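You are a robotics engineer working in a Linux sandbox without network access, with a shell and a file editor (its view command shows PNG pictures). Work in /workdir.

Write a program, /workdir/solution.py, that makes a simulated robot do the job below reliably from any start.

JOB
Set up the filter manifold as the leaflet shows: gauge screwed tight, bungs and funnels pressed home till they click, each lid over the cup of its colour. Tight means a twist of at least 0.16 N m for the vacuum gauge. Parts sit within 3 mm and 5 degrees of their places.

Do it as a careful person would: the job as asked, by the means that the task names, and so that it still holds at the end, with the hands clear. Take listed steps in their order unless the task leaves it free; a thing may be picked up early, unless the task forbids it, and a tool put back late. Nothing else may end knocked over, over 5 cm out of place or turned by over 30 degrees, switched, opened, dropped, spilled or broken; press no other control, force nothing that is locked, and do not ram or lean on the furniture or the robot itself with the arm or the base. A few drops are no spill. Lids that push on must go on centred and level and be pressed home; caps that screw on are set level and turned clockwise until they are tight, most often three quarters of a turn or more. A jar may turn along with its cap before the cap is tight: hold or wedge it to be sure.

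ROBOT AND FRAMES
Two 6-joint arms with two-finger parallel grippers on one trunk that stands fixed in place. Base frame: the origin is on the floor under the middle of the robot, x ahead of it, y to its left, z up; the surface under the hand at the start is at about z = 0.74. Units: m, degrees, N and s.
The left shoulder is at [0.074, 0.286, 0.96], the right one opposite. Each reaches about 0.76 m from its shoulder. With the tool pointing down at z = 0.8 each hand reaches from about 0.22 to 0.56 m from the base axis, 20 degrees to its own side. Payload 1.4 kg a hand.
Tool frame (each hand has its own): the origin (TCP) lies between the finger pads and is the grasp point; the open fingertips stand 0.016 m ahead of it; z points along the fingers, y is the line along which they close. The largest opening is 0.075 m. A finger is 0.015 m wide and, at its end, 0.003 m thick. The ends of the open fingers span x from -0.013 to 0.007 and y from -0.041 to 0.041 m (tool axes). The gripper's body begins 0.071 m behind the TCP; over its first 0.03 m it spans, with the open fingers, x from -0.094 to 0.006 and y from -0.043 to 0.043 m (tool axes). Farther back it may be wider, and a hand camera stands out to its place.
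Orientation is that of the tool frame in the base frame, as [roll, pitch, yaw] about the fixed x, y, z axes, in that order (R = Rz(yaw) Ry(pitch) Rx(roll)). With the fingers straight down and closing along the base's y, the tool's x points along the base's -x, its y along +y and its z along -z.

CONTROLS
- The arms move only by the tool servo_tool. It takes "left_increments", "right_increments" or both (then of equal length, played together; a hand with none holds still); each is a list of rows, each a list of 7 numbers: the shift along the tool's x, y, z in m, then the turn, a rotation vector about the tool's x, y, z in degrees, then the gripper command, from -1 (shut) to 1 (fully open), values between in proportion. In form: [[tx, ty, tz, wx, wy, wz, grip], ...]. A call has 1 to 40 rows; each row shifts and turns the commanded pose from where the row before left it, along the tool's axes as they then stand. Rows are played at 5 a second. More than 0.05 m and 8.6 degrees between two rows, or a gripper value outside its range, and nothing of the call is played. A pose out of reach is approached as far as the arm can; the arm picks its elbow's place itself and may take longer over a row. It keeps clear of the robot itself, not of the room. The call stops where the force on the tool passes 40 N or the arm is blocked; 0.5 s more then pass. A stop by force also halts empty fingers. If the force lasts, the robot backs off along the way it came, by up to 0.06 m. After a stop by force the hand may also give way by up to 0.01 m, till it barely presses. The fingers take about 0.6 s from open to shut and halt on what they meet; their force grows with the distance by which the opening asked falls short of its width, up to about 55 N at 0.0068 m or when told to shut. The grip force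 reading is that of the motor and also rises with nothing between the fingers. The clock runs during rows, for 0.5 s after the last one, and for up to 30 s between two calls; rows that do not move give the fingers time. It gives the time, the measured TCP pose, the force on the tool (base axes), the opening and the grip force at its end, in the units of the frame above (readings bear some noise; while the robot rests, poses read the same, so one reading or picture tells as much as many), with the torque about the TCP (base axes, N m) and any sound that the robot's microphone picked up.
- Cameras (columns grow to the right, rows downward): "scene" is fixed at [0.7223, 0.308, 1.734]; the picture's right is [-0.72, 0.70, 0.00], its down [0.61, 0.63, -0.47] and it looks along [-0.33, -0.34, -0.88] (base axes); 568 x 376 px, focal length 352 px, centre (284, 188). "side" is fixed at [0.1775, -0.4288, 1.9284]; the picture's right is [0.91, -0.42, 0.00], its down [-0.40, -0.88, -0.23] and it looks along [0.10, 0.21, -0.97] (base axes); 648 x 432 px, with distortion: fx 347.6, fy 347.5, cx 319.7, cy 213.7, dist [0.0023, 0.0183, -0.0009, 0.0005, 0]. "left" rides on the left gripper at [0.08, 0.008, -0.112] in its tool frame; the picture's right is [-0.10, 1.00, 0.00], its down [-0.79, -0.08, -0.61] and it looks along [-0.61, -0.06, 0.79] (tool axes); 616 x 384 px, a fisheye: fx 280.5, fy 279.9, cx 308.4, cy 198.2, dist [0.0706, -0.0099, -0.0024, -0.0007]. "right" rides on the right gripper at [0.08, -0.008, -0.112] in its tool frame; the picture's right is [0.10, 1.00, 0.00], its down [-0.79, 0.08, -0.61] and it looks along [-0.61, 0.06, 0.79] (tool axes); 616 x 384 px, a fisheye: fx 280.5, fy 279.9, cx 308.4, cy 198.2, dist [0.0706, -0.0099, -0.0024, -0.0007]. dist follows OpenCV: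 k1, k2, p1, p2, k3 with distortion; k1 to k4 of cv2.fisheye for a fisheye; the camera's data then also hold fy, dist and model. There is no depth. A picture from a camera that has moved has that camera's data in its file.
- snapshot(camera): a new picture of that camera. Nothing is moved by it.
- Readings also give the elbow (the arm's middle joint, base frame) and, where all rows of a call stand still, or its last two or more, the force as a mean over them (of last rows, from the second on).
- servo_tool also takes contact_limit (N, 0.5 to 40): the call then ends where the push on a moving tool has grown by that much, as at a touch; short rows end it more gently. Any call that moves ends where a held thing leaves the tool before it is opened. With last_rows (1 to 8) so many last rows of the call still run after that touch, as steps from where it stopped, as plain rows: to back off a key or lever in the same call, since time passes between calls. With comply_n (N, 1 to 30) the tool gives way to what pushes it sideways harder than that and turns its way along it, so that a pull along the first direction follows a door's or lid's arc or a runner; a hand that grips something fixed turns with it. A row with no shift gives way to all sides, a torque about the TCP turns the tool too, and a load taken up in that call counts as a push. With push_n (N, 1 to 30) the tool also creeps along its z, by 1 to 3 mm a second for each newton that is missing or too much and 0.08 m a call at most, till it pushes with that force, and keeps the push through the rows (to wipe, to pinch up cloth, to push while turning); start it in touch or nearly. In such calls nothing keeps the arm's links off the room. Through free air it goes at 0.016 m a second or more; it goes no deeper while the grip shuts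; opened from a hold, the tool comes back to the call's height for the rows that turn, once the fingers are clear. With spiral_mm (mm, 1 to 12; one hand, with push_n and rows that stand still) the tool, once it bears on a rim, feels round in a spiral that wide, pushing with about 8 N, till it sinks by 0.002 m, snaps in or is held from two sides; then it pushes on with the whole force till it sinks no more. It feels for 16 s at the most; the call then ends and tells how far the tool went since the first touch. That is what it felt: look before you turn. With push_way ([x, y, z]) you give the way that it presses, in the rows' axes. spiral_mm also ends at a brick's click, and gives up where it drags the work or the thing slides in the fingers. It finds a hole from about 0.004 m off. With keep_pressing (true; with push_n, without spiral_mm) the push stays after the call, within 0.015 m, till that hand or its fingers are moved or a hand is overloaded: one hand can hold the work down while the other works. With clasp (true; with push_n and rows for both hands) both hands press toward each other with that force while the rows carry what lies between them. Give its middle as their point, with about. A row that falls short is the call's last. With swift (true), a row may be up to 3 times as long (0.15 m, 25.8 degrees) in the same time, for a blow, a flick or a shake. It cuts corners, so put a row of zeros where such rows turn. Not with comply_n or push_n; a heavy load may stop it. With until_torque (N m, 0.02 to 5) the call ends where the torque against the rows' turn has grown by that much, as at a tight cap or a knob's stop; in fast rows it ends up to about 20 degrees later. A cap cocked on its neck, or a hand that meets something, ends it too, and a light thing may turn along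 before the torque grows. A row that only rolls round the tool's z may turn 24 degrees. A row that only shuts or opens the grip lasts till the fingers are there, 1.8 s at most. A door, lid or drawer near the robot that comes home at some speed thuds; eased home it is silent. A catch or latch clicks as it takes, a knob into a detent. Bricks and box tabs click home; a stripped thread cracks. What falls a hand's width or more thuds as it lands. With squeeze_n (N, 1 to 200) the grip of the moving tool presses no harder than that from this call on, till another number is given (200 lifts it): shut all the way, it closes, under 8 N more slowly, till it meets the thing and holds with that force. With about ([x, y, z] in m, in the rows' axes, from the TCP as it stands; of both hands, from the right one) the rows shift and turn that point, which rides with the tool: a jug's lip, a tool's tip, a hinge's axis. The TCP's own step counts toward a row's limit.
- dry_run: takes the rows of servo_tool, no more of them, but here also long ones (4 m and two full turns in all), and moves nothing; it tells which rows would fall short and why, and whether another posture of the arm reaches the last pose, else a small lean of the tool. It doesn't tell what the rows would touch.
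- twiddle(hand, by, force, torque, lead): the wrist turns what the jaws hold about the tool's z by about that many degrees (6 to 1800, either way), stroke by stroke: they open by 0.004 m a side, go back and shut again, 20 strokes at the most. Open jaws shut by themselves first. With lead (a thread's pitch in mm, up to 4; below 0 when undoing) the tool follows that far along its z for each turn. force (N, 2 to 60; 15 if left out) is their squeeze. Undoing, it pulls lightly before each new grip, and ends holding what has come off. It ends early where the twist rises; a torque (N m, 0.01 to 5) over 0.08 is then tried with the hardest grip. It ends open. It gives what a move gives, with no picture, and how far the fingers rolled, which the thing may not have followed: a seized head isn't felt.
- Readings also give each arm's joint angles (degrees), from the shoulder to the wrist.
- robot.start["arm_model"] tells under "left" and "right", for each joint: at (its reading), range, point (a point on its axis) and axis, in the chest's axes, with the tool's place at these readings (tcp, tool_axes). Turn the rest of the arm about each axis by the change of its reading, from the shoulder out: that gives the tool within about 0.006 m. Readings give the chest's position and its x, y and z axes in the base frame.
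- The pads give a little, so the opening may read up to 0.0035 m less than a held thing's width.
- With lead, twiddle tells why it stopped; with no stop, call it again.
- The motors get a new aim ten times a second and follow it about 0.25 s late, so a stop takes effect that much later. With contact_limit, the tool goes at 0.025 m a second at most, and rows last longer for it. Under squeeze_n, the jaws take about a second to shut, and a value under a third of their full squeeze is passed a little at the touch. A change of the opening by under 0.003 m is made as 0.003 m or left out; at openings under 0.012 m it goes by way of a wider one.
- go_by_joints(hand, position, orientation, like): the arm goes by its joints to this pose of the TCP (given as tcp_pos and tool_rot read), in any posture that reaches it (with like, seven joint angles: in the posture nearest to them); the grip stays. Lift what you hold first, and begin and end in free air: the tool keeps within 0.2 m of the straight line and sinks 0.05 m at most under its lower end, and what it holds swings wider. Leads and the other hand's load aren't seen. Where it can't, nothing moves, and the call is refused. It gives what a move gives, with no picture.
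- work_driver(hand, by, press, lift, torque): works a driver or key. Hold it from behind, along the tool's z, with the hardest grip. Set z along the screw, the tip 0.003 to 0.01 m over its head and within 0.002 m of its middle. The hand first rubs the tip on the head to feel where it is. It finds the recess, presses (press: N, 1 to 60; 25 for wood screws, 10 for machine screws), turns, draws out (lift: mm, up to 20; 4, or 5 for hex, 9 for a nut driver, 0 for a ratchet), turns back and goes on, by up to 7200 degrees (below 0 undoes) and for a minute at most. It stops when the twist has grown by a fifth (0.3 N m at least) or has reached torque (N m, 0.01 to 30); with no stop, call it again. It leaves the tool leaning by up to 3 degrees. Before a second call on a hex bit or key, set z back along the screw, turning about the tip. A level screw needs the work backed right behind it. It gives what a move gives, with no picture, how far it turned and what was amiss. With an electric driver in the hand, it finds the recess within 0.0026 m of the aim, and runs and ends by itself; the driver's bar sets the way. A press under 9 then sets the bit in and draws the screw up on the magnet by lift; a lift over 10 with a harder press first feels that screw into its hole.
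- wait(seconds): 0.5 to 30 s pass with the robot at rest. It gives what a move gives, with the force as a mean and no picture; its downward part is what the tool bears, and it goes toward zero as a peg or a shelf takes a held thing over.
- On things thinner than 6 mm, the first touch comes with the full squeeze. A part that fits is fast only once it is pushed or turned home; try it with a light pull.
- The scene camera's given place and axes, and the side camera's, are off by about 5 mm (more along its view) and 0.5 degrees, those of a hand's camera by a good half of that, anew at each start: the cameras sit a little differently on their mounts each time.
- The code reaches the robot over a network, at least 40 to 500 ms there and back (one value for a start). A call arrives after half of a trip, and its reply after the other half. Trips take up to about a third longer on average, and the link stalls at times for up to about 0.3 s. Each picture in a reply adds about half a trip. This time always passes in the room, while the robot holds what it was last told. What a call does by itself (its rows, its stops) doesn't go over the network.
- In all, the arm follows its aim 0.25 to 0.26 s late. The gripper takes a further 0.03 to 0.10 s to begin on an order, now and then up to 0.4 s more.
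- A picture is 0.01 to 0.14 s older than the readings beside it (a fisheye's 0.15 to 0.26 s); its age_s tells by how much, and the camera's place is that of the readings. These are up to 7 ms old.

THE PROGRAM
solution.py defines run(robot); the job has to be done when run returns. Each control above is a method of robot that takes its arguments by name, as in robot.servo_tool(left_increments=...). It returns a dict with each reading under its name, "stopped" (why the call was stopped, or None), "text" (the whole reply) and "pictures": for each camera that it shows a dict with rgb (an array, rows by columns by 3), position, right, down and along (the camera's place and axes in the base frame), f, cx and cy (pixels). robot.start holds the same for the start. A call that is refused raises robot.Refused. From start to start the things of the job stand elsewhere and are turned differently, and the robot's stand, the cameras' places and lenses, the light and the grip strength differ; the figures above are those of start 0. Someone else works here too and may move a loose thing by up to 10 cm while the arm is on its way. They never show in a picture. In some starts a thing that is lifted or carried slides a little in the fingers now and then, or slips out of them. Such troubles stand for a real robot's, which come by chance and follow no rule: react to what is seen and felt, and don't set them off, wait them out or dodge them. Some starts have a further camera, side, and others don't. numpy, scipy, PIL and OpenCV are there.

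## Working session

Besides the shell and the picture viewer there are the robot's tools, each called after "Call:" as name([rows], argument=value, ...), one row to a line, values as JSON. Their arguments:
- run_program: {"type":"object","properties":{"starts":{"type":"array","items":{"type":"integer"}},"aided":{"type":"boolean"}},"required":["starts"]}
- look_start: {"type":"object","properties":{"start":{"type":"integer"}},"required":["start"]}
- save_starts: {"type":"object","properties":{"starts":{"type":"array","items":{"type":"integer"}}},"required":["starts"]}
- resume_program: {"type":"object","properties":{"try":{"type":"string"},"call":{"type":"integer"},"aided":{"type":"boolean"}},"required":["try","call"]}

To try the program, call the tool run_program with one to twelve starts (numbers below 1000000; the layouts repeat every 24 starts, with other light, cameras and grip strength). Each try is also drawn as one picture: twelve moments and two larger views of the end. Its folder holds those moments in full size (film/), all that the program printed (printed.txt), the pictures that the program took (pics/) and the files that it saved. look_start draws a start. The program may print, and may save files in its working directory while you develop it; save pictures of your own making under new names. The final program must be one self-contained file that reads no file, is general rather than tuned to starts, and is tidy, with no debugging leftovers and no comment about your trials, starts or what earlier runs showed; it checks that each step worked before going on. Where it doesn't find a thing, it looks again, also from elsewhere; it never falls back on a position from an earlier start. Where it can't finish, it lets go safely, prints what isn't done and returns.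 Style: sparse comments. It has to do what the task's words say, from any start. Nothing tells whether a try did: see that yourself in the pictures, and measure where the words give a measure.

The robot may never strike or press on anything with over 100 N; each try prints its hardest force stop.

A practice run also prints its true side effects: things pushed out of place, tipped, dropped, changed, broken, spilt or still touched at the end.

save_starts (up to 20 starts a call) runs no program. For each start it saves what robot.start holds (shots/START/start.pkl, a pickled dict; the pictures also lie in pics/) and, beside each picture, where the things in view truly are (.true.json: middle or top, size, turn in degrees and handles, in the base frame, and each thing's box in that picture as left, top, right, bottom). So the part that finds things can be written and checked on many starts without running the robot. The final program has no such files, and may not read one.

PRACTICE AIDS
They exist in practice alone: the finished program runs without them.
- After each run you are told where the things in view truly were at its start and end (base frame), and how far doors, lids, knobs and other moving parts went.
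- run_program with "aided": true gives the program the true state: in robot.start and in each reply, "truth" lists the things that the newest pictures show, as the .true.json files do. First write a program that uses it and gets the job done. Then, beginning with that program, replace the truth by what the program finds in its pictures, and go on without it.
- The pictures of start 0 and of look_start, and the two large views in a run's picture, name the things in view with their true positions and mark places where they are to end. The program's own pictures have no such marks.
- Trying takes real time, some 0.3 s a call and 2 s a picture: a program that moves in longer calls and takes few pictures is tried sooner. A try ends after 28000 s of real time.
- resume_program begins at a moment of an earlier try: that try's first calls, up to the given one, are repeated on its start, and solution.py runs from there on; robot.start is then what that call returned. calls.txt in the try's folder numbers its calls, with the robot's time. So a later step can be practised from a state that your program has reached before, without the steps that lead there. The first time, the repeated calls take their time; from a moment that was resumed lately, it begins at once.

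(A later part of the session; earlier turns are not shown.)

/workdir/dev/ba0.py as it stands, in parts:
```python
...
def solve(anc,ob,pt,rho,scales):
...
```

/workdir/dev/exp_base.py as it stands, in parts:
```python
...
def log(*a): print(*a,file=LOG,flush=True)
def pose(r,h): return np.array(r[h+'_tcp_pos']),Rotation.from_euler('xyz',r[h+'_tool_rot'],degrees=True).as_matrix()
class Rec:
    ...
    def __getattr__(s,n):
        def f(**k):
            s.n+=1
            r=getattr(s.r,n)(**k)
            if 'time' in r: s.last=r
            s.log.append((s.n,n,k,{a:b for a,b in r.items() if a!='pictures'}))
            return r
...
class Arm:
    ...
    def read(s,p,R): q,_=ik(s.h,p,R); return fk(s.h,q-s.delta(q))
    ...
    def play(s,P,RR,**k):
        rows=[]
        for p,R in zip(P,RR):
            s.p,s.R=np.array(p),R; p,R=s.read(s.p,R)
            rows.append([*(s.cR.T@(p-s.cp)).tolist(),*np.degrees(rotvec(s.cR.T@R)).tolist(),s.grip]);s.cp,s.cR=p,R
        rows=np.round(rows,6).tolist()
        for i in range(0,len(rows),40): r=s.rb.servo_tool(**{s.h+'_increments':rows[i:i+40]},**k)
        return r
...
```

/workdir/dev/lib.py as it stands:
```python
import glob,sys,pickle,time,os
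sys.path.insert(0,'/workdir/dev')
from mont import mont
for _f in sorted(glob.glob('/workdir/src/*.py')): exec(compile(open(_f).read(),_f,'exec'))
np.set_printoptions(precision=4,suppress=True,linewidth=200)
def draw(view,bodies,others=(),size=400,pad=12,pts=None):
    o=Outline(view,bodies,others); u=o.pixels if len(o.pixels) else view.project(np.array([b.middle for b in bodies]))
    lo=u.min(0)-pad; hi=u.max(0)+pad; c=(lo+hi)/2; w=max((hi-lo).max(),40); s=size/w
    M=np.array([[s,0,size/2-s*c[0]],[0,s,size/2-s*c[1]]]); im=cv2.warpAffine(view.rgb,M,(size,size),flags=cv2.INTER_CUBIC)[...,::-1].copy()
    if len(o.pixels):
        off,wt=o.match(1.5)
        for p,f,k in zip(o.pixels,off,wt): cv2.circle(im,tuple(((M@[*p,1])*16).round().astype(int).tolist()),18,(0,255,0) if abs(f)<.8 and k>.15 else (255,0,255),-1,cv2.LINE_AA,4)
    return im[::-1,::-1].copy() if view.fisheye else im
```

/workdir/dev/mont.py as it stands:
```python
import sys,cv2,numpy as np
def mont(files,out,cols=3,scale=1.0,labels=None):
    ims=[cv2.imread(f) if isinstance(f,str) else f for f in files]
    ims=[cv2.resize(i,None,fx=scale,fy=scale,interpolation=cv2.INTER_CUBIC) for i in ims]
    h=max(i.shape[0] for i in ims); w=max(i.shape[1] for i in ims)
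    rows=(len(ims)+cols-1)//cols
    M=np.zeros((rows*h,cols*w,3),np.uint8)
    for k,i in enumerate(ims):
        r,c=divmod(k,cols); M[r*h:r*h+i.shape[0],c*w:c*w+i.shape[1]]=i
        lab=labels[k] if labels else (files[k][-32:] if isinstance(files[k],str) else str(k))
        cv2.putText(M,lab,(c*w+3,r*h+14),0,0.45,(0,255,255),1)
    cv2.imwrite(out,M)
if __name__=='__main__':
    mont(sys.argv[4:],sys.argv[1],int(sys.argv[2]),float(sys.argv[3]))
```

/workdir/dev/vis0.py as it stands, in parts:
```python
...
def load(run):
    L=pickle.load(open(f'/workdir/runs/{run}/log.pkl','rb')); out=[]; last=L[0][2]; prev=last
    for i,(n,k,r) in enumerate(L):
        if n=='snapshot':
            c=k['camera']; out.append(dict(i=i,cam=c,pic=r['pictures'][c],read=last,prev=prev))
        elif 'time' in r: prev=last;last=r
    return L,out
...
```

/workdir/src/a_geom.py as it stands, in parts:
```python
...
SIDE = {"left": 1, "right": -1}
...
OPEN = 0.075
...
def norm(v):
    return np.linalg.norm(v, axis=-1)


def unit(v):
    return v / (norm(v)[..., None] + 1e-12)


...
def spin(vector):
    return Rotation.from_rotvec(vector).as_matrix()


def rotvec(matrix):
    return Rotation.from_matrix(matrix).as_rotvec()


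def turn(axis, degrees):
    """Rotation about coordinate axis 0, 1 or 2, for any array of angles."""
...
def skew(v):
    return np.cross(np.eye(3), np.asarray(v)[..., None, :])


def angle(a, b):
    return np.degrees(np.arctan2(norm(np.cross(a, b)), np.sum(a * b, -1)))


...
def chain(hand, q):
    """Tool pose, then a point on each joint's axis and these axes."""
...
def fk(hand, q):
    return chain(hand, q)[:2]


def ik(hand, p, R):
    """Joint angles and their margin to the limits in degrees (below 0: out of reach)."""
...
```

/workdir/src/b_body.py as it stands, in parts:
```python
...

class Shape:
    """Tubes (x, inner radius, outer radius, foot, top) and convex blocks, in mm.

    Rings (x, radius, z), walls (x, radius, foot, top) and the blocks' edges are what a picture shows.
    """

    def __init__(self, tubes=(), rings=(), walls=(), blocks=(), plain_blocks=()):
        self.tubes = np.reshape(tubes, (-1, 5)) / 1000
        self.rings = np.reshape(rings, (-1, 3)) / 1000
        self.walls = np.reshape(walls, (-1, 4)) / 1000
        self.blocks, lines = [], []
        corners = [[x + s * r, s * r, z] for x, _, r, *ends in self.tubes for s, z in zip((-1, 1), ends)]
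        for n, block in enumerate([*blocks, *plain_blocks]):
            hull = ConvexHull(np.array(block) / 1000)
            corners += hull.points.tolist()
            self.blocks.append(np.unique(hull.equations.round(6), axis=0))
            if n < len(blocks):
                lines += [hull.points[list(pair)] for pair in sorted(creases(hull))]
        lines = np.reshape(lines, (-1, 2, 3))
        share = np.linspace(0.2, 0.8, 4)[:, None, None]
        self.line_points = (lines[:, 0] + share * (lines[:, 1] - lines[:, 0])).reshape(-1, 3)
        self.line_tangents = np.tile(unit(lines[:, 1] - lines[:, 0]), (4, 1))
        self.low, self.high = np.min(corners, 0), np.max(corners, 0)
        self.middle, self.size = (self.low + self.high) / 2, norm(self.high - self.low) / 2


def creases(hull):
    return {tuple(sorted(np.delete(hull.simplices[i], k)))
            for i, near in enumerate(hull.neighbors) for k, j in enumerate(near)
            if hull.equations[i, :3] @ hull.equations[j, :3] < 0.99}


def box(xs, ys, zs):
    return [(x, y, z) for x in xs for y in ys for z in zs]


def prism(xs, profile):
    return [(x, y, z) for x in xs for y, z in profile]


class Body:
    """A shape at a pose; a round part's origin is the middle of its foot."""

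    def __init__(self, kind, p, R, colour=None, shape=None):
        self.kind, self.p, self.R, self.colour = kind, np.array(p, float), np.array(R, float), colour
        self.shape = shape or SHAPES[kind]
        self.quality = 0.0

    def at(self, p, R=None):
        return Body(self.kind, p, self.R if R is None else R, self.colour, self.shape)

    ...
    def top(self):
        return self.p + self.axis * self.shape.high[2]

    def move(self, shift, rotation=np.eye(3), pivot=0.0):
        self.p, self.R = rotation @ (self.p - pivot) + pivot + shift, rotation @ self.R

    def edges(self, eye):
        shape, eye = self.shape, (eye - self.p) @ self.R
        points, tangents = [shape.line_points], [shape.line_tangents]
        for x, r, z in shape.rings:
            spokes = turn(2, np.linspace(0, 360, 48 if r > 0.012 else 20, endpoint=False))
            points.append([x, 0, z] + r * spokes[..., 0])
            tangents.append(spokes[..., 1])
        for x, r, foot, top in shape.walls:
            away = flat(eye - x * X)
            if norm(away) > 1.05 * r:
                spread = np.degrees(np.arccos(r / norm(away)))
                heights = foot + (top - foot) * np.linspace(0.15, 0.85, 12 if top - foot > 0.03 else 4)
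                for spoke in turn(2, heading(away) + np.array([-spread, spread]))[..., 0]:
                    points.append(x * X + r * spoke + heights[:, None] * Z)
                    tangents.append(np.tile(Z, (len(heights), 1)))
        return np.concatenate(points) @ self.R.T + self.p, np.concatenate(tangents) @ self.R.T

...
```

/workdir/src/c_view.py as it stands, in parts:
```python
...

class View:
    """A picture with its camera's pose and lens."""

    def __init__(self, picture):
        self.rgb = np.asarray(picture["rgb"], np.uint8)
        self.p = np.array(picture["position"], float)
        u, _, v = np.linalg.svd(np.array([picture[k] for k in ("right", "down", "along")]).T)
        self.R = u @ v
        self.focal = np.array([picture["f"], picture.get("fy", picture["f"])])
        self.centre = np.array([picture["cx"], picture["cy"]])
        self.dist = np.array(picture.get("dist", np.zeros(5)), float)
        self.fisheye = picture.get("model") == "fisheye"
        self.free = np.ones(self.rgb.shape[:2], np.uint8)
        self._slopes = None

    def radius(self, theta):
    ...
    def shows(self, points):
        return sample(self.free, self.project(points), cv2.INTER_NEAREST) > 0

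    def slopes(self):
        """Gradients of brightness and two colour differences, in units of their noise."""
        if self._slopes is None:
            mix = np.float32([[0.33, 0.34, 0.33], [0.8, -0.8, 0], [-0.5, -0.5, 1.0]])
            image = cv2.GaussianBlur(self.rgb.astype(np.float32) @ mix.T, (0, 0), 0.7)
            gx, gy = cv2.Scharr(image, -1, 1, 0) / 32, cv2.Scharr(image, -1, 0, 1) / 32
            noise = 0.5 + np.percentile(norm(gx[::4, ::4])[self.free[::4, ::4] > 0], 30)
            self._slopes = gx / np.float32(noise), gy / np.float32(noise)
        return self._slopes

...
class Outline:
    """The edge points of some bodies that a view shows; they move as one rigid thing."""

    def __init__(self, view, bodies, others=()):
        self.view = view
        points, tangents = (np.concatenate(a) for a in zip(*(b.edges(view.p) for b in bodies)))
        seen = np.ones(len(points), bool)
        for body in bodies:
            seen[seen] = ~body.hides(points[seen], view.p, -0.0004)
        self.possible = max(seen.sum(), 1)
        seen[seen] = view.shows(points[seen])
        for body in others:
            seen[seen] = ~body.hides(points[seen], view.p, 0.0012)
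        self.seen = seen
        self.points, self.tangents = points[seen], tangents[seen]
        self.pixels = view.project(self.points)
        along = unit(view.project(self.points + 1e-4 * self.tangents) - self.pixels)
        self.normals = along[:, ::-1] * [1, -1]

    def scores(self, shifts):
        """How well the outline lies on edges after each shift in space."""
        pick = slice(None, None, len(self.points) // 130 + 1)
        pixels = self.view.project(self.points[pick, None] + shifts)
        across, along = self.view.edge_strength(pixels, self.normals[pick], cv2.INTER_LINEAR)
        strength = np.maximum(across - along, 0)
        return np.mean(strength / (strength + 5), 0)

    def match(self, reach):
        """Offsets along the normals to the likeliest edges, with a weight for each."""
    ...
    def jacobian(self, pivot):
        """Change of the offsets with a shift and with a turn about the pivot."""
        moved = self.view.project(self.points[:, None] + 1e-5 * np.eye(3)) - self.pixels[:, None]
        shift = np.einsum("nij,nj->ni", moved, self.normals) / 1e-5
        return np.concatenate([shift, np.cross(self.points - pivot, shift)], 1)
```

View /workdir/view/m1.png

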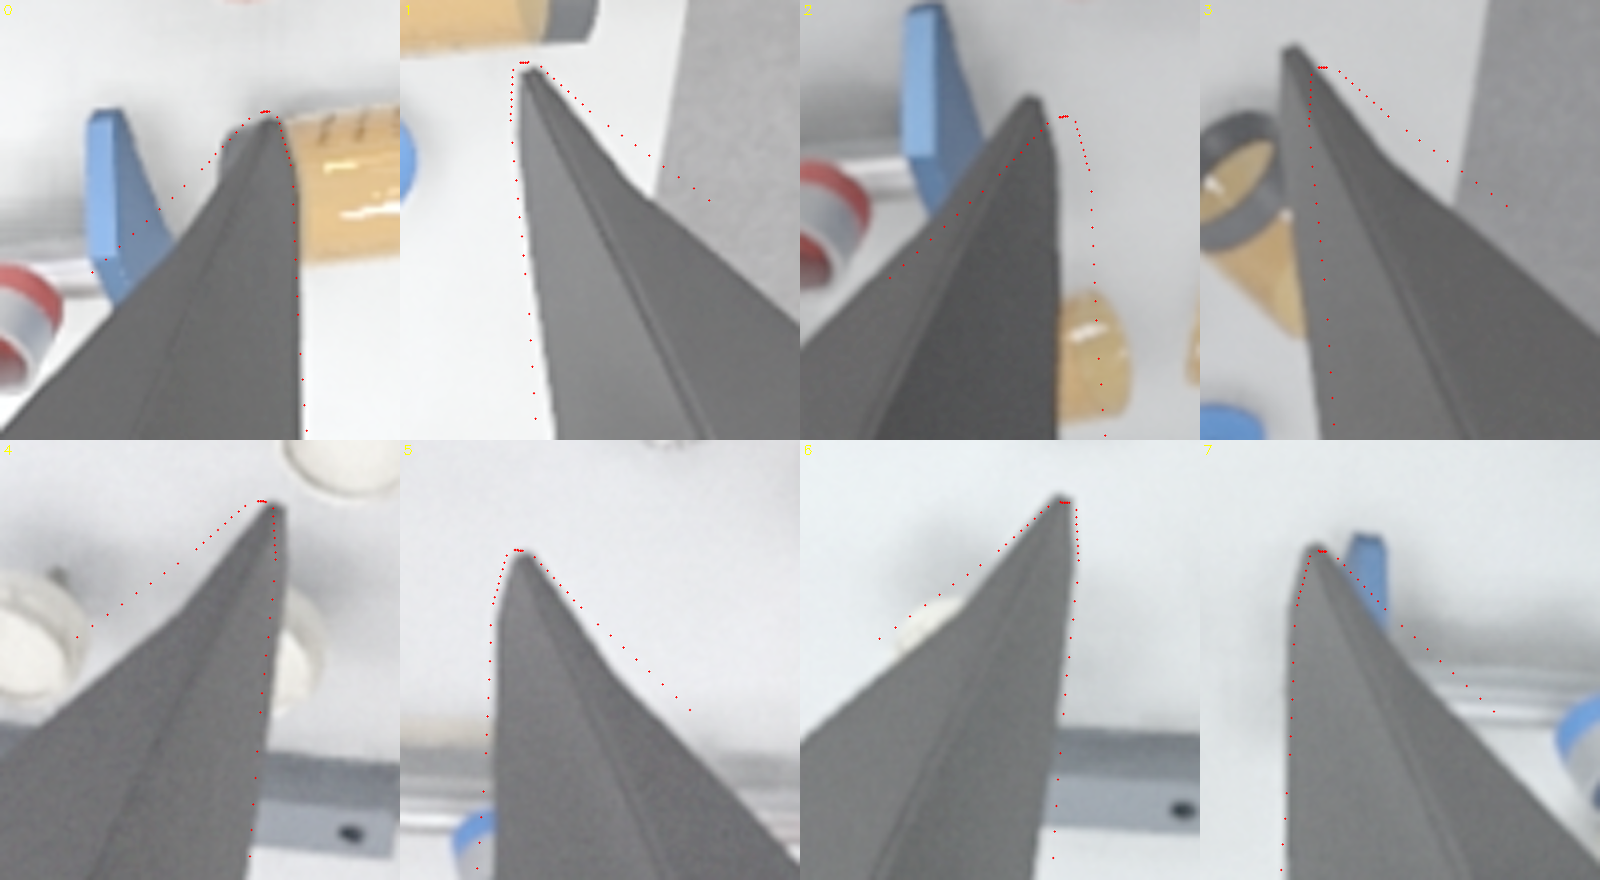

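```bash
cd /workdir; export OMP_NUM_THREADS=1 OPENBLAS_NUM_THREADS=1; cat > dev/fing.py <<'E'
from lib import *
import lib
G=dict(z0=16,t0=2.5,zk=-12,t1=8,t2=20,xb0=-4,xb1=-15,xb2=-55)
class F:
  def __init__(s,G): s.G=G
  def hides(s,p,*a): return np.zeros(len(p),bool)
  def edges(s,eye):
    g=type('G',(),s.G); h=37.5
    L=[((6,h+g.t0,15),(7,h+g.t1,g.zk)),((7,h+g.t1,g.zk),(7,h+g.t2,-40)),((g.xb0,h,15),(g.xb1,h,3)),((g.xb1,h,3),(g.xb2,h,-32)),((6,h+.6,g.z0),(6,h+1.8,g.z0))]
    L=np.concatenate([np.array(L)*[1,s,1]/1000 for s in(-1,1)]); sh=np.linspace(.1,.9,8)[None,:,None]
    return (L[:,:1]+sh*(L[:,1:]-L[:,:1])).reshape(-1,3),np.repeat(unit(L[:,1]-L[:,0]),8,0)
V=[]
for h in SIDE:
  vs=[]
  for i in range(24):
    s=pickle.load(open(f'/workdir/shots/{i}/start.pkl','rb')); v=View(s['pictures'][h]); p=np.array(s[h+'_tcp_pos']); R=Rotation.from_euler('xyz',s[h+'_tool_rot'],degrees=True).as_matrix()
    v.p=(v.p-p)@R; v.R=R.T@v.R; vs.append(v)
  p=np.mean([v.p for v in vs],0);R=Rotation.from_matrix([v.R for v in vs]).mean().as_matrix()
  g=np.arange(-.008,.008,.0004); sh=np.stack(np.meshgrid(g,g,[0]),-1).reshape(-1,3)@R.T
  for v in vs: v.p0,v.R0=p,R; v.p,v.R=p,R; v.p=p-sh[Outline(v,[F(G)]).scores(sh).argmax()]
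  V+=vs
keys=list(G);G0=dict(G)
for reach in (4,4,3,2,2,1.5,1.5,1.5,1):
    n=len(keys)+6*len(V); H=np.zeros((n,n)); g=np.zeros(n); res=[]
    for iv,v in enumerate(V):
        o=Outline(v,[F(G)]); off,w=o.match(reach); w=w/(1+(off/(reach/2.5))**2)/.4**2; J=o.jacobian(v.p)
        Js=[((F({**G,k:G[k]+.01}).edges(0)[0]-o.points)*J[:,:3]).sum(1)/.01 for k in keys]
        A=np.concatenate([np.array(Js).T,-J],1); ib=len(keys)+6*iv; idx=np.r_[:len(keys),ib:ib+6]; H[np.ix_(idx,idx)]+=A.T@(A*w[:,None]); g[idx]+=A.T@(w*off); res.append(off)
    pr=np.r_[[1/3]*len(keys),np.tile([1/.0015]*3+[1/.005]*3,len(V))]**2
    x=np.r_[[G[k]-G0[k] for k in keys],np.ravel([np.r_[v.p-v.p0,rotvec(v.R@v.R0.T)] for v in V])]
    d=np.linalg.solve(H+np.diag(pr),g-pr*x); print(reach,np.median(np.abs(res)))
    for i,k in enumerate(keys): G[k]+=d[i]
    for v,e in zip(V,d[len(keys):].reshape(-1,6)): v.p=v.p+e[:3]; v.R=spin(e[3:])@v.R
print({k:round(float(v),2) for k,v in G.items()}); x=x[len(keys):].reshape(2,24,6)*[1e3,1e3,1e3,57,57,57]; print(x.mean(1),x.std(1)); print(np.median(np.reshape(res,(2,24,10,8)),1).round(1).transpose(1,0,2).reshape(10,16))
E
python3 dev/fing.py
```

```text
4 1.108340561389923
4 0.22269193083047867
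3 0.1148625798523426
2 0.09945101290941238
2 0.09538284689188004
1.5 0.09397454932332039
1.5 0.09309328347444534
1.5 0.09112776070833206
1 0.09177558124065399
{'z0': 13.2, 't0': 2.06, 'zk': -14.79, 't1': 6.57, 't2': 17.14, 'xb0': -4.21, 'xb1': -15.79, 'xb2': -38.6}
[[-1.481  -0.4317 -0.4508 -0.1856 -0.0351 -0.0627]
 [-1.0971 -0.5685  1.3234  0.043  -0.0382 -0.0312]] [[2.3768 1.4328 2.878  0.2622 0.2086 0.2026]
 [2.1989 1.0909 2.3904 0.1824 0.1505 0.1382]]
[[ 0.  -0.  -0.   0.   0.   0.1  0.1  0.1  0.1  0.   0.   0.   0.   0.   0.   0. ]
 [-0.  -0.  -0.  -0.1  0.  -0.1 -0.  -0.1  0.   0.1  0.1  0.   0.   0.1  0.1  0.1]
 [-0.1 -0.  -0.  -0.1 -0.1 -0.1 -0.1 -0.2 -0.   0.   0.1  0.1  0.   0.1  0.  -0. ]
 [ 0.   0.   0.1  0.  -0.   0.1  0.1  0.2  0.1  0.1 -0.  -0.1 -0.2 -0.4 -0.5 -0.6]
 [ 0.1  0.  -0.  -0.1 -0.1 -0.1 -0.1 -0.1  0.1  0.1  0.   0.  -0.  -0.  -0.  -0. ]
 [-0.1  0.   0.1  0.1  0.1  0.1  0.1  0.1  0.   0.   0.   0.1 -0.  -0.  -0.  -0. ]
 [ 0.  -0.  -0.  -0.  -0.  -0.  -0.  -0.   0.   0.1  0.   0.1  0.1  0.   0.1  0.1]
 [-0.1 -0.2 -0.2 -0.1 -0.1 -0.1 -0.1  0.   0.1 -0.   0.   0.   0.   0.1  0.2  0.2]
 [-0.2 -0.1 -0.1  0.1  0.2  0.2  0.3  0.4 -0.1 -0.  -0.1 -0.1 -0.1 -0.2 -0.2 -0.3]
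 [-0.2 -0.2 -0.1 -0.1 -0.  -0.  -0.  -0.  -0.1 -0.1 -0.   0.   0.1  0.1  0.1  0.1]]
```

```bash
cd /workdir; export OMP_NUM_THREADS=1 OPENBLAS_NUM_THREADS=1; python3 - <<'E'
s=open('/workdir/dev/fing.py').read()
s=s.replace("G=dict(z0=16,t0=2.5,zk=-12,t1=8,t2=20,xb0=-4,xb1=-15,xb2=-55)","G=dict(z0=14.5,t0=2,zk=-14.8,t1=6.6,t2=17,xb0=-3,xb1=-15,xb2=-38,f0=6,f1=8,f2=8)")
s=s.replace("((6,h+g.t0,15),(7,h+g.t1,g.zk)),((7,h+g.t1,g.zk),(7,h+g.t2,-40))","((g.f0,h+g.t0,14),(g.f1,h+g.t1,g.zk)),((g.f1,h+g.t1,g.zk),(g.f2,h+g.t2,-40))").replace("((6,h+.6,g.z0),(6,h+1.8,g.z0))","((g.f0,h+.6,g.z0),(g.f0,h+1.8,g.z0))").replace("(g.xb2,h,-32)","(g.xb2,h,-20)").replace("xb2=-38","xb2=-30")
open('/workdir/dev/fing.py','w').write(s)
E
python3 dev/fing.py | sed -n 9,14p
```

```text
1 0.08167390152812004
{'z0': 13.02, 't0': 2.22, 'zk': -14.66, 't1': 6.63, 't2': 16.21, 'xb0': -2.64, 'xb1': -14.35, 'xb2': -29.42, 'f0': 7.43, 'f1': 8.23, 'f2': 9.09}
[[-0.3053 -0.5237 -0.2189 -0.2505  0.0034 -0.0311]
 [ 0.2597 -0.4891  1.0253  0.0693  0.0418 -0.0093]] [[2.295  1.471  2.8068 0.2019 0.1511 0.2003]
 [2.183  1.0763 2.4085 0.1829 0.1543 0.1365]]
[[ 0.  -0.  -0.   0.   0.   0.1  0.1  0.1  0.   0.   0.   0.   0.   0.  -0.   0. ]
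```

```bash
cd /workdir; python3 - <<'E'
s=open('src/b_body.py').read()
a=s.index('class Shape'); b=s.index('class Body')
new='''class Shape:
    """Tubes (x, inner radius, outer radius, foot, top) and convex blocks, in mm.

    Rings (x, radius, z), walls (x, radius, foot, top) and lines are the edges that a picture shows.
    """

    def __init__(self, tubes=(), rings=(), walls=(), blocks=(), lines=()):
        self.tubes = np.reshape(tubes, (-1, 5)) / 1000
        self.rings = np.reshape(rings, (-1, 3)) / 1000
        self.walls = np.reshape(walls, (-1, 4)) / 1000
        hulls = [ConvexHull(np.array(block) / 1000) for block in blocks]
        self.blocks = [np.unique(hull.equations.round(6), axis=0) for hull in hulls]
        points, tangents = [np.zeros((0, 3))], [np.zeros((0, 3))]
        for a, b in np.reshape(lines, (-1, 2, 3)) / 1000:
            shares = np.linspace(0.12, 0.88, int(np.clip(norm(b - a) / 0.006, 4, 12)))[:, None]
            points.append(a + shares * (b - a))
            tangents.append(np.tile(unit(b - a), (len(shares), 1)))
        for x, r, z in self.rings:
            spokes = turn(2, np.arange(0, 360, 7.5 if r > 0.012 else 18))
            points.append([x, 0, z] + r * spokes[..., 0])
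            tangents.append(spokes[..., 1])
        self.points, self.tangents = np.concatenate(points), np.concatenate(tangents)
        spokes = turn(2, np.arange(0, 360, 15))[..., 0]
        self.corners = np.concatenate([[x, 0, z] + r * spokes for x, _, r, *ends in self.tubes for z in ends]
                                      + [hull.points[hull.vertices] for hull in hulls])
        self.height = self.corners[:, 2].max()
        self.middle = (self.corners.min(0) + self.corners.max(0)) / 2
        self.size = norm(self.corners - self.middle).max()


def creases(*blocks):
    lines = []
    for hull in map(ConvexHull, blocks):
        lines += [hull.points[np.delete(hull.simplices[i], k)] for i, near in enumerate(hull.neighbors)
                  for k, j in enumerate(near) if i < j and hull.equations[i, :3] @ hull.equations[j, :3] < 0.99]
    return lines


def box(xs, ys, zs):
    return [(x, y, z) for x in xs for y in ys for z in zs]


def prism(xs, half_profile):
    return [(x, s * y, z) for x in xs for y, z in half_profile for s in (-1, 1)]


CUPS, PORT = (-130.5, -40.5, 49.5), 124.5
PLATES = [prism(xs, [(55, 1), (55, 11.5), (18, 48)]) for xs in ((-181.5, -169.5), (148.5, 160.5))]
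PIPES = [prism((-170, 149), [(5.5, 19), (13, 26.5), (13, 37.5), (5.5, 45)]), box((160, 181.5), (-5, 5), (27, 37))]
RACK = box((-100, 100), (-15, 15), (0, 35))
SHAPES = {
    "manifold": Shape(
        tubes=[(x, *tube) for x in CUPS for tube in ((15.7, 19, 46, 80), (0, 19, 46, 60))]
        + [(PORT, 0, 3.7, 40, 70), (PORT, 0, 8, 36, 58)],
        rings=[(x, r, z) for x in CUPS for r, z in ((19.1, 46.2), (19.1, 60), (19, 80), (15.7, 80))],
        walls=[(x, 19, *ends) for x in CUPS for ends in ((46, 60), (60, 80))],
        blocks=PLATES + PIPES, lines=creases(*PLATES)),
    "rack": Shape(blocks=[RACK], lines=creases(RACK)),
    "gauge": Shape(
        tubes=[(0, 4, 10, 0, 18), (0, 0, 24, 17, 37)],
        rings=[(0, 10, 0), (0, 24, 17), (0, 24, 36.7), (0, 22, 37)],
        walls=[(0, 10, 0, 17), (0, 24, 17, 37)]),
    "bung": Shape(
        tubes=[(0, 7.5, 13.6, 0, 17), (0, 7.5, 19, 16, 28)],
        rings=[(0, 13.4, 0), (0, 19, 16), (0, 19, 28), (0, 7.5, 28)],
        walls=[(0, 14, 0, 16), (0, 19, 16, 28)]),
    "support": Shape(
        tubes=[(0, 0, 5.5, 0, 30), (0, 0, 12, 26, 33), (0, 0, 19, 32, 38), (0, 0, 27, 37, 49), (0, 22, 24, 48, 56)],
        rings=[(0, 5.5, 0), (0, 27, 37), (0, 27, 49), (0, 24, 56), (0, 22, 56), (0, 22, 50)],
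        walls=[(0, 5.5, 0, 22), (0, 27, 37, 49)]),
    "disc": Shape(tubes=[(0, 0, 20, 0, 10)], rings=[(0, 20, 0), (0, 20, 10)], walls=[(0, 20, 0, 10)]),
    "funnel": Shape(
        tubes=[(0, 25, 28, 0, 16), (0, 25, 27.2, 15, 75)],
        rings=[(0, 28, 0), (0, 25, 0), (0, 28, 16), (0, 27.2, 75)],
        walls=[(0, 28, 0, 16), (0, 27.2, 16, 75)]),
    "lid": Shape(
        tubes=[(0, 0, 22, 0, 9), (0, 0, 29, 7.7, 10), (0, 0, 7, 9, 17), (0, 0, 8.8, 16, 28)],
        rings=[(0, 22, 0), (0, 29, 7.7), (0, 29, 10), (0, 8.8, 16.3), (0, 8.8, 28)],
        walls=[(0, 22, 0, 8), (0, 8.8, 16, 28)]),
}


def finger_blocks(gap):
    waist = box((-32, 8.5), (0, 7), [-15])
    tip = box((-3, 6), (0, 2.5), [16]) + box((-15, 8), (0, 4.3), [3]) + waist
    root = waist + box((-70, 10), (0, 24), [-57])
    return [(np.array(block) + [0, 500 * gap, 0]) * [1, s, 1] for s in (-1, 1) for block in (tip, root)]


def gripper(gap):
    """The fingers and the palm in the tool frame."""
    lines = np.array([[(7.4, 2.2, 14), (8.2, 6.6, -14.7)], [(8.2, 6.6, -14.7), (9.1, 16.2, -40)],
                      [(-2.6, 0, 15), (-14.3, 0, 3)], [(-14.3, 0, 3), (-29.4, 0, -20)],
                      [(7.4, 0.6, 13), (7.4, 1.8, 13)]]) + [0, 500 * gap, 0]
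    return Shape(blocks=finger_blocks(gap) + [PALM], lines=[lines, lines * [1, -1, 1]])


PALM = box((-100, 10), (-62, 62), (-85, -56))


'''
s=s[:a]+new+s[b:]
s=s.replace("self.shape.high[2]","self.shape.height")
a=s.index("        points, tangents = [shape.line_points]"); b=s.index("        for x, r, foot, top in shape.walls")
s=s[:a]+"        points, tangents = [shape.points], [shape.tangents]\n"+s[b:]
open('src/b_body.py','w').write(s)
s=open('src/c_view.py').read()
s=s.replace('''    def __init__(self, view, bodies, others=()):
        self.view = view''','''    def __init__(self, view, bodies, others=(), solid=True):
        self.view = view''').replace("        for body in bodies:\n            seen[seen] = ~body.hides(points[seen], view.p, -0.0004)","        for body in bodies if solid else ():\n            seen[seen] = ~body.hides(points[seen], view.p, -0.0004)")
s=s.replace('''    def slopes(self):''','''    def cover(self, body):
        """Marks what the body hides as not shown."""
        height, width = self.free.shape
        pixels = np.stack(np.meshgrid(np.arange(2, width, 4), np.arange(2, height, 4)), -1) - 0.5
        rays = self.rays(pixels)
        hidden = body.hides(self.p + rays.reshape(-1, 3), self.p, 0.0012).reshape(pixels.shape[:2])
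        hidden |= angle(rays, self.R[:, 2]) > LENS_RIM
        self.free = (cv2.resize(hidden.astype(np.float32), (width, height)) < 0.3).astype(np.uint8)

    def slopes(self):''')
s=s.replace("class View:","LENS_RIM = 59\n\n\nclass View:")
s+='''

    def equations(self, reach):
        offsets, weights = self.match(reach)
        return offsets, weights / (1 + (2.5 * offsets / reach) ** 2)


def grid(reach, step):
    steps = np.arange(-round(reach / step), round(reach / step) + 1) * step
    return np.stack(np.meshgrid(steps, steps, [0.0]), -1).reshape(-1, 3)


def outlines(views, bodies, others=(), solid=True):
    found = [Outline(view, bodies, others, solid) for view in views]
    return [outline for outline in found if len(outline.points) > 12]


def slide(views, bodies, others, shifts, solid=True):
    """Gives the bodies the best of the shifts and returns its score."""
    found = outlines(views, bodies, others, solid)
    if not found:
        return 0.0
    shares = np.array([len(o.points) / o.possible for o in found])
    scores = shares @ [o.scores(shifts) for o in found] / (shares.sum() + 0.15)
    for body in bodies:
        body.move(shifts[scores.argmax()])
    return scores.max()


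def fit(views, bodies, others, spread, frame=np.eye(3), pivot=None, solid=True):
    """Moves the bodies as one onto their edges and returns the share of edge points that agree.

    The spread tells how far they may be off: mm along the frame's axes, then degrees about them.
    """
    basis = np.kron(np.eye(2), frame) * np.multiply(spread, np.repeat([0.001, np.radians(1)], 3))
    pivot = bodies[0].middle if pivot is None else pivot
    total, quality = np.zeros(6), 0.0
    for reach in (3, 3, 2, 1.5, 1.5):
        found = outlines(views, bodies, others, solid)
        if not found:
            return 0.0
        offsets, weights = (np.concatenate(a) for a in zip(*(o.equations(reach) for o in found)))
        J = np.concatenate([o.jacobian(pivot) for o in found]) @ basis
        step = np.linalg.solve((J.T * weights) @ J + np.eye(6), (J.T * weights) @ offsets - total)
        total += step
        shift, rotation = (basis @ step).reshape(2, 3)
        for body in bodies:
            body.move(shift, spin(rotation), pivot)
        pivot = pivot + shift
        quality = np.mean((np.abs(offsets) < 0.9) & (weights > 0.12))
    return quality
'''
open('src/c_view.py','w').write(s)
E
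cat > src/d_arm.py <<'E'


# ---------------------------------------------------------------- arms

# How far the readings may be off: joint zeros and joint play (degrees), sag (degrees per m of lever).
ZERO_SPREAD = np.array([1.2, 0.8, 0.8, 2.5, 2.5, 3.0])
PLAY_SPREAD = np.array([0.08, 0.05, 0.06, 0.15, 0.2, 0.2])
SAG, SAG_SPREAD = np.array([0, 0.5, 0.5, 6, 4, 0]), np.array([0, 1, 1, 2.5, 4, 0])
MOUNT_SPREAD = np.repeat([0.0003, 0.004], 3)
HAND_MASS_AT = np.array([-0.04, 0, -0.12])


class Trouble(Exception):
    """A step did not go as planned."""


class Arm:
    """One arm; poses and joint angles are the true ones, with the readings' errors taken out."""

    def __init__(self, robot, hand):
        self.robot, self.hand = robot, hand
        self.reply = robot.start
        self.grip = 2 * self.gap / OPEN - 1
        self.errors = np.zeros((3, 6))
        self.held = None
        view = View(robot.snapshot(camera=hand)["pictures"][hand])
        p, R = self.read_pose()
        self.mount = (view.p - p) @ R, R.T @ view.R

    @property
    def gap(self):
        return self.reply[self.hand + "_finger_gap"]

    @property
    def force(self):
        return np.array(self.reply[self.hand + "_ft_force"])

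    def read_pose(self):
        return (np.array(self.reply[self.hand + "_tcp_pos"]),
                Rotation.from_euler("xyz", self.reply[self.hand + "_tool_rot"], degrees=True).as_matrix())

    def read_joints(self):
        return ik(self.hand, *self.read_pose())[0]

    def levers(self, q):
        p, R, points, axes = chain(self.hand, q)
        return np.cross((p + R @ HAND_MASS_AT)[..., None, :] - points, axes)[..., 2]

    def bias(self, q):
        return ZERO_SPREAD * self.errors[0] + (SAG + SAG_SPREAD * self.errors[1]) * self.levers(q)

    @property
    def joints(self):
        q = self.read_joints()
        return q + self.bias(q)

    @property
    def pose(self):
        return fk(self.hand, self.joints)

    def place_view(self, view):
        """Sets the view's pose; returns its change with the arm's errors and with the view's joint play."""
        p, R, points, axes = chain(self.hand, view.joints + self.bias(view.joints) + PLAY_SPREAD * view.play)
        shift, rotation = (MOUNT_SPREAD * self.errors[2]).reshape(2, 3)
        view.p, view.R = p + R @ (shift + spin(rotation) @ self.mount[0]), R @ spin(rotation) @ self.mount[1]
        joint = np.radians(np.concatenate([np.cross(axes, view.p - points), axes], 1).T)
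        mount = np.block([[R, -skew(view.p - p) @ R], [0 * R, R]])
        return (np.hstack([joint * ZERO_SPREAD, joint * SAG_SPREAD * self.levers(view.joints), mount * MOUNT_SPREAD]),
                joint * PLAY_SPREAD)

    def view_of(self, picture):
        view = View(picture)
        view.arm, view.joints, view.play = self, self.read_joints(), np.zeros(6)
        self.place_view(view)
        return view

    def snapshot(self):
        return self.view_of(self.robot.snapshot(camera=self.hand)["pictures"][self.hand])

    def look(self):
        view = self.snapshot()
        view.cover(Body("hand", *self.pose, shape=gripper(self.gap)))
        return view

    def find_mount(self, views):
        """Places the camera on the hand by the outline of the open fingers."""
        fingers = Body("hand", np.zeros(3), np.eye(3), shape=gripper(OPEN))
        for view in views:
            view.p, view.R = self.mount
        slide(views, [fingers], (), grid(0.01, 0.0005) @ self.mount[1].T, solid=False)
        for _ in range(2):
            fit(views, [fingers], (), [2, 2, 2, 0.05, 0.05, 0.05], pivot=np.zeros(3), solid=False)
        views[0].cover(fingers)
        self.mount = (self.mount[0] - fingers.p) @ fingers.R, fingers.R.T @ self.mount[1]
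        for view in views:
            view.free = views[0].free
            view.forget()
            self.place_view(view)

    def servo(self, rows, **options):
        for first in range(0, len(rows), 40):
            chunk = [[*map(float, row), float(np.clip(self.grip, -1, 1))] for row in rows[first:first + 40]]
            self.reply = self.robot.servo_tool(**{self.hand + "_increments": chunk}, **options)
            if self.reply["stopped"]:
                break
        return self.reply["stopped"]

    def rest(self, count=1, **options):
        return self.servo(np.zeros((count, 6)), **options)

    def set_gap(self, gap, **options):
        self.grip = 2 * gap / OPEN - 1
        self.rest(**options)

    def follow(self, path, step=0.045, **options):
        """Goes through the joint angles of the path, by at most step a row."""
        knots = np.concatenate([[self.joints], path])
        fine = blend(knots, np.linspace(0, len(knots) - 1, 20 * len(knots)))
        p, R = fk(self.hand, fine)
        twist = np.degrees(norm(rotvec(R[:-1].transpose(0, 2, 1) @ R[1:])))
        effort = np.cumsum(np.r_[0, np.maximum(norm(np.diff(p, axis=0)) / step, twist / 7.8) + 1e-9])
        q = blend(fine, np.interp(np.linspace(0, effort[-1], int(effort[-1]) + 2), effort, np.arange(len(fine))))
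        p, R = fk(self.hand, q - self.bias(q - self.bias(q)))
        rows = np.hstack([np.einsum("nji,nj->ni", R[:-1], np.diff(p, axis=0)),
                          np.degrees(rotvec(R[:-1].transpose(0, 2, 1) @ R[1:]))])
        return self.servo(np.vstack([rows, np.zeros(6)]), **options)

    def line(self, p, R=None, step=0.02, **options):
        """Goes straight to a pose."""
        here, facing = self.pose
        shares = np.linspace(0, 1, 9)[1:, None]
        turns = spin(shares * rotvec(facing.T @ (facing if R is None else R)))
        return self.follow(ik(self.hand, here + shares * (p - here), facing @ turns)[0], step, **options)

    def settle(self, p, R, within=0.0006):
        """Makes up for the joints' friction."""
        for _ in range(4):
            here, facing = self.pose
            if norm(p - here) < within and norm(rotvec(facing.T @ R)) < 15 * within:
                break
            self.line(p, R, 0.008)


def blend(rows, at):
    return np.stack([np.interp(at, np.arange(len(rows)), column) for column in np.transpose(rows)], -1)
E
cat > src/e_calib.py <<'E'


# ---------------------------------------------------------------- calibration

class Bundle:
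    """Finds the arms' errors from features that several hand pictures share."""

    def __init__(self, arms, views):
        self.arms, self.views = arms, views
        sift = cv2.SIFT_create(700, contrastThreshold=0.025, enable_precise_upscale=True)
        rays, looks = [], []
        for view in views:
            keys, look = sift.detectAndCompute(cv2.cvtColor(view.rgb, cv2.COLOR_RGB2GRAY),
                                               cv2.erode(view.free, np.ones((9, 9), np.uint8)))
            look = np.zeros((0, 128), np.float32) if look is None else look
            rays.append(view.rays(np.reshape([key.pt for key in keys], (-1, 2))) @ view.R)
            looks.append(np.sqrt(look / look.sum(1, keepdims=True)))
        self.rays = np.concatenate(rays)
        self.owner = np.repeat(np.arange(len(views)), [len(r) for r in rays])
        firsts = np.searchsorted(self.owner, np.arange(len(views)))
        self.pairs = np.concatenate([alike(looks[i], looks[j]) + firsts[[i, j]]
                                     for i in range(len(views)) for j in range(i)])

    def sights(self):
        """Origin and direction of every feature's ray."""
        p, R = np.array([v.p for v in self.views]), np.array([v.R for v in self.views])
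        return p[self.owner], np.einsum("nij,nj->ni", R[self.owner], self.rays)

    def link(self, tolerance, chained):
        """Makes landmarks of the matches that agree with the present poses."""
        origins, rays = self.sights()
        a, b = self.pairs.T
        base = origins[a] - origins[b]
        sweep = np.cross(rays[b], base)
        nearness = np.clip(np.sum(np.cross(rays[a], rays[b]) * sweep, 1) / (norm(sweep) ** 2 + 1e-12), 0, 8)
        good = norm(unit(rays[a] + nearness[:, None] * base) - rays[b]) < tolerance
        a, b, nearness = a[good], b[good], nearness[good]
        if chained:
            label = connected_components(sparse.coo_matrix((np.ones(len(a)), (a, b)), (len(rays),) * 2), False)[1]
            self.seen = np.nonzero(np.bincount(label)[label] >= 3)[0]
            labels, firsts, self.mark = np.unique(label[self.seen], return_index=True, return_inverse=True)
            anchors, self.nearness = self.seen[firsts], np.array([np.median(nearness[label[a] == k]) for k in labels])
        else:
            self.seen, self.mark = np.r_[a, b], np.tile(np.arange(len(a)), 2)
            anchors, self.nearness = a, nearness
        self.origins, self.ways = origins[anchors], rays[anchors]

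    def step(self, scale, more=(0, 0)):
        """One Gauss-Newton step; more holds further normal equations on the views' poses."""
        origins, rays = (a[self.seen] for a in self.sights())
        mark, count, marks = self.mark, len(self.seen), len(self.ways)
        base = self.origins[mark] - origins
        toward = self.ways[mark] + self.nearness[mark, None] * base
        self.misses = unit(toward) - rays
        weight = 1 / np.hypot(scale, norm(self.misses))[:, None, None]
        across = (np.eye(3) - unit(toward)[:, :, None] * unit(toward)[:, None]) / norm(toward)[:, None, None]
        first = unit(np.cross(self.ways, [0.3, 0.5, 0.81]))
        second = np.cross(self.ways, first)
        by_view = weight * np.concatenate([-across * self.nearness[mark, None, None], skew(rays)], 2)
        by_mark = weight * across @ np.stack([first[mark], second[mark], base], 2)
        blocks = np.tile(np.diag([1, 1, 0.5]), (marks, 1, 1))
        np.add.at(blocks, mark, by_mark.transpose(0, 2, 1) @ by_mark)
        self.doubt = np.linalg.inv(blocks)
        doubt = sparse.bsr_matrix((self.doubt, np.arange(marks), np.arange(marks + 1)))
        A = sparse.bsr_matrix((by_view, self.owner[self.seen], np.arange(count + 1)), (3 * count, 6 * len(self.views)))
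        B = sparse.bsr_matrix((by_mark, mark, np.arange(count + 1)), (3 * count, 3 * marks))
        wanted, mixed = -(weight[:, 0] * self.misses).ravel(), A.T @ B
        moves = self.move_views((A.T @ A - mixed @ doubt @ mixed.T).toarray() + more[0],
                                A.T @ wanted - mixed @ (doubt @ (B.T @ wanted)) + more[1])
        change = (doubt @ (B.T @ wanted - mixed.T @ moves)).reshape(-1, 3)
        self.ways = unit(self.ways + change[:, :1] * first + change[:, 1:2] * second)
        self.nearness = np.clip(self.nearness + change[:, 2], 0, 12)

    def move_views(self, H, g):
        shared = 18 * len(self.arms)
        T = np.zeros((6 * len(self.views), shared + 6 * len(self.views)))
        for i, view in enumerate(self.views):
            rows, first = slice(6 * i, 6 * i + 6), 18 * self.arms.index(view.arm)
            T[rows, first:first + 18], T[:, shared:][rows, rows] = view.arm.place_view(view)
        unknowns = [row for arm in self.arms for row in arm.errors] + [view.play for view in self.views]
        step = np.linalg.solve(T.T @ H @ T + np.eye(T.shape[1]), T.T @ g - np.ravel(unknowns))
        for unknown, change in zip(unknowns, step.reshape(-1, 6)):
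            unknown += change
        for view in self.views:
            view.arm.place_view(view)
        return T @ step

    def solve(self):
        for tolerance, chained, scales in ((0.25, False, (0.1, 0.05, 0.02, 0.01, 0.01, 0.005)),
                                           (0.03, False, (0.01, 0.005, 0.003, 0.003)),
                                           (0.006, True, (0.01, 0.005, 0.003, 0.003, 0.003))):
            self.link(tolerance, chained)
            for scale in scales:
                self.step(scale)

    def anchor(self, bodies, others):
        """Refines the errors with bodies of known shape that stand on the table."""
        size = 6 * len(self.views)
        for reach in (3, 3, 2, 2, 1.5, 1.5):
            H, g = np.zeros((size, size)), np.zeros(size)
            for body in bodies:
                normal = np.diag(np.r_[np.zeros(size), 1e3, 1e3, 1, 0])
                for outline in outlines(best_views(self.views, body, 8), [body], without(others, body)):
                    offsets, weights = outline.equations(reach)
                    J = np.c_[-outline.jacobian(outline.view.p), outline.jacobian(body.middle)[:, [0, 1, 5]], offsets]
                    index = np.r_[6 * self.views.index(outline.view) + np.arange(6), size + np.arange(4)]
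                    normal[np.ix_(index, index)] += (J.T * weights) @ J
                normal -= normal[:, size:-1] @ np.linalg.solve(normal[size:-1, size:-1], normal[size:-1])
                H, g = H + normal[:size, :size], g + normal[:size, -1]
            self.step(0.003, (H, g))
            for body in bodies:
                fit(best_views(self.views, body, 4), [body], without(others, body), ON_TABLE)

    def landmarks(self):
        """The points that are well fixed in space."""
        agreeing = np.bincount(self.mark, norm(self.misses) < 0.003)
        good = (agreeing >= 3) & (np.sqrt(self.doubt[:, 2, 2]) < 0.006 * self.nearness ** 2)
        return self.origins[good] + self.ways[good] / self.nearness[good, None]


def alike(a, b):
    """Index pairs of descriptors that are each other's clear favourite."""
    if min(len(a), len(b)) < 2:
        return np.zeros((0, 2), int)
    distance = 1 - a @ b.T
    rows, best = np.arange(len(a)), distance.argmin(1)
    least, runner_up = np.partition(distance, 1, axis=1)[:, :2].T
    good = (distance.argmin(0)[best] == rows) & (least < 0.5 * runner_up) & (least < 0.07)
    return np.c_[rows, best][good & (good.sum() >= 6)]


def without(bodies, *left_out):
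    return [body for body in bodies if body not in left_out]


def best_views(views, body, count):
    """The nearest views that show most of a body."""
    points = body.p + body.shape.corners @ body.R.T
    worth = np.array([view.shows(points).mean() ** 2 / norm(view.p - body.middle) for view in views])
    return [views[i] for i in np.argsort(-worth)[:count] if worth[i] > 0.4 * worth.max()]
E
python3 - <<'E'
s=open('/workdir/src/c_view.py').read()
s=s.replace("        self._slopes = None\n","        self.forget()\n\n    def forget(self):\n        self._slopes = None\n",1).replace("LENS_RIM = 59\n","LENS_RIM = 59\nON_TABLE = [10, 10, 0, 0, 0, 10]\n")
open('/workdir/src/c_view.py','w').write(s)
E
cat > dev/t6.py <<'E'
from lib import *
ims=[]
for i,h in((11,'left'),(17,'left'),(11,'right'),(4,'right')):
    s=pickle.load(open(f'/workdir/shots/{i}/start.pkl','rb'))
    rb=type('R',(),dict(start=s,snapshot=lambda self,camera:s))()
    a=Arm(rb,h); m=a.mount[0]; v=a.snapshot(); t=time.time(); a.find_mount([v]); print(time.time()-t,(a.mount[0]-m)*1000); t=time.time(); v=a.look(); print(time.time()-t)
    im=(255*(v.rgb/255)**.6).astype(np.uint8)[...,::-1].copy(); im[cv2.morphologyEx(v.free,cv2.MORPH_GRADIENT,np.ones((2,2)))>0]=(0,0,255); ims.append(im)
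mont(ims,'/workdir/view/m1.png',2)
E
export OMP_NUM_THREADS=1 OPENBLAS_NUM_THREADS=1; python3 dev/t6.py
```

```text
0.06974506378173828 [ 1.5182 -0.8729 -1.449 ]
0.020078182220458984
0.03979682922363281 [-2.3663  4.0208 -2.7591]
0.018128395080566406
0.03571128845214844 [ 1.7147 -1.2262 -3.36  ]
0.019404172897338867
0.04136300086975098 [ 0.3115 -0.0876  0.8225]
0.019896984100341797
```

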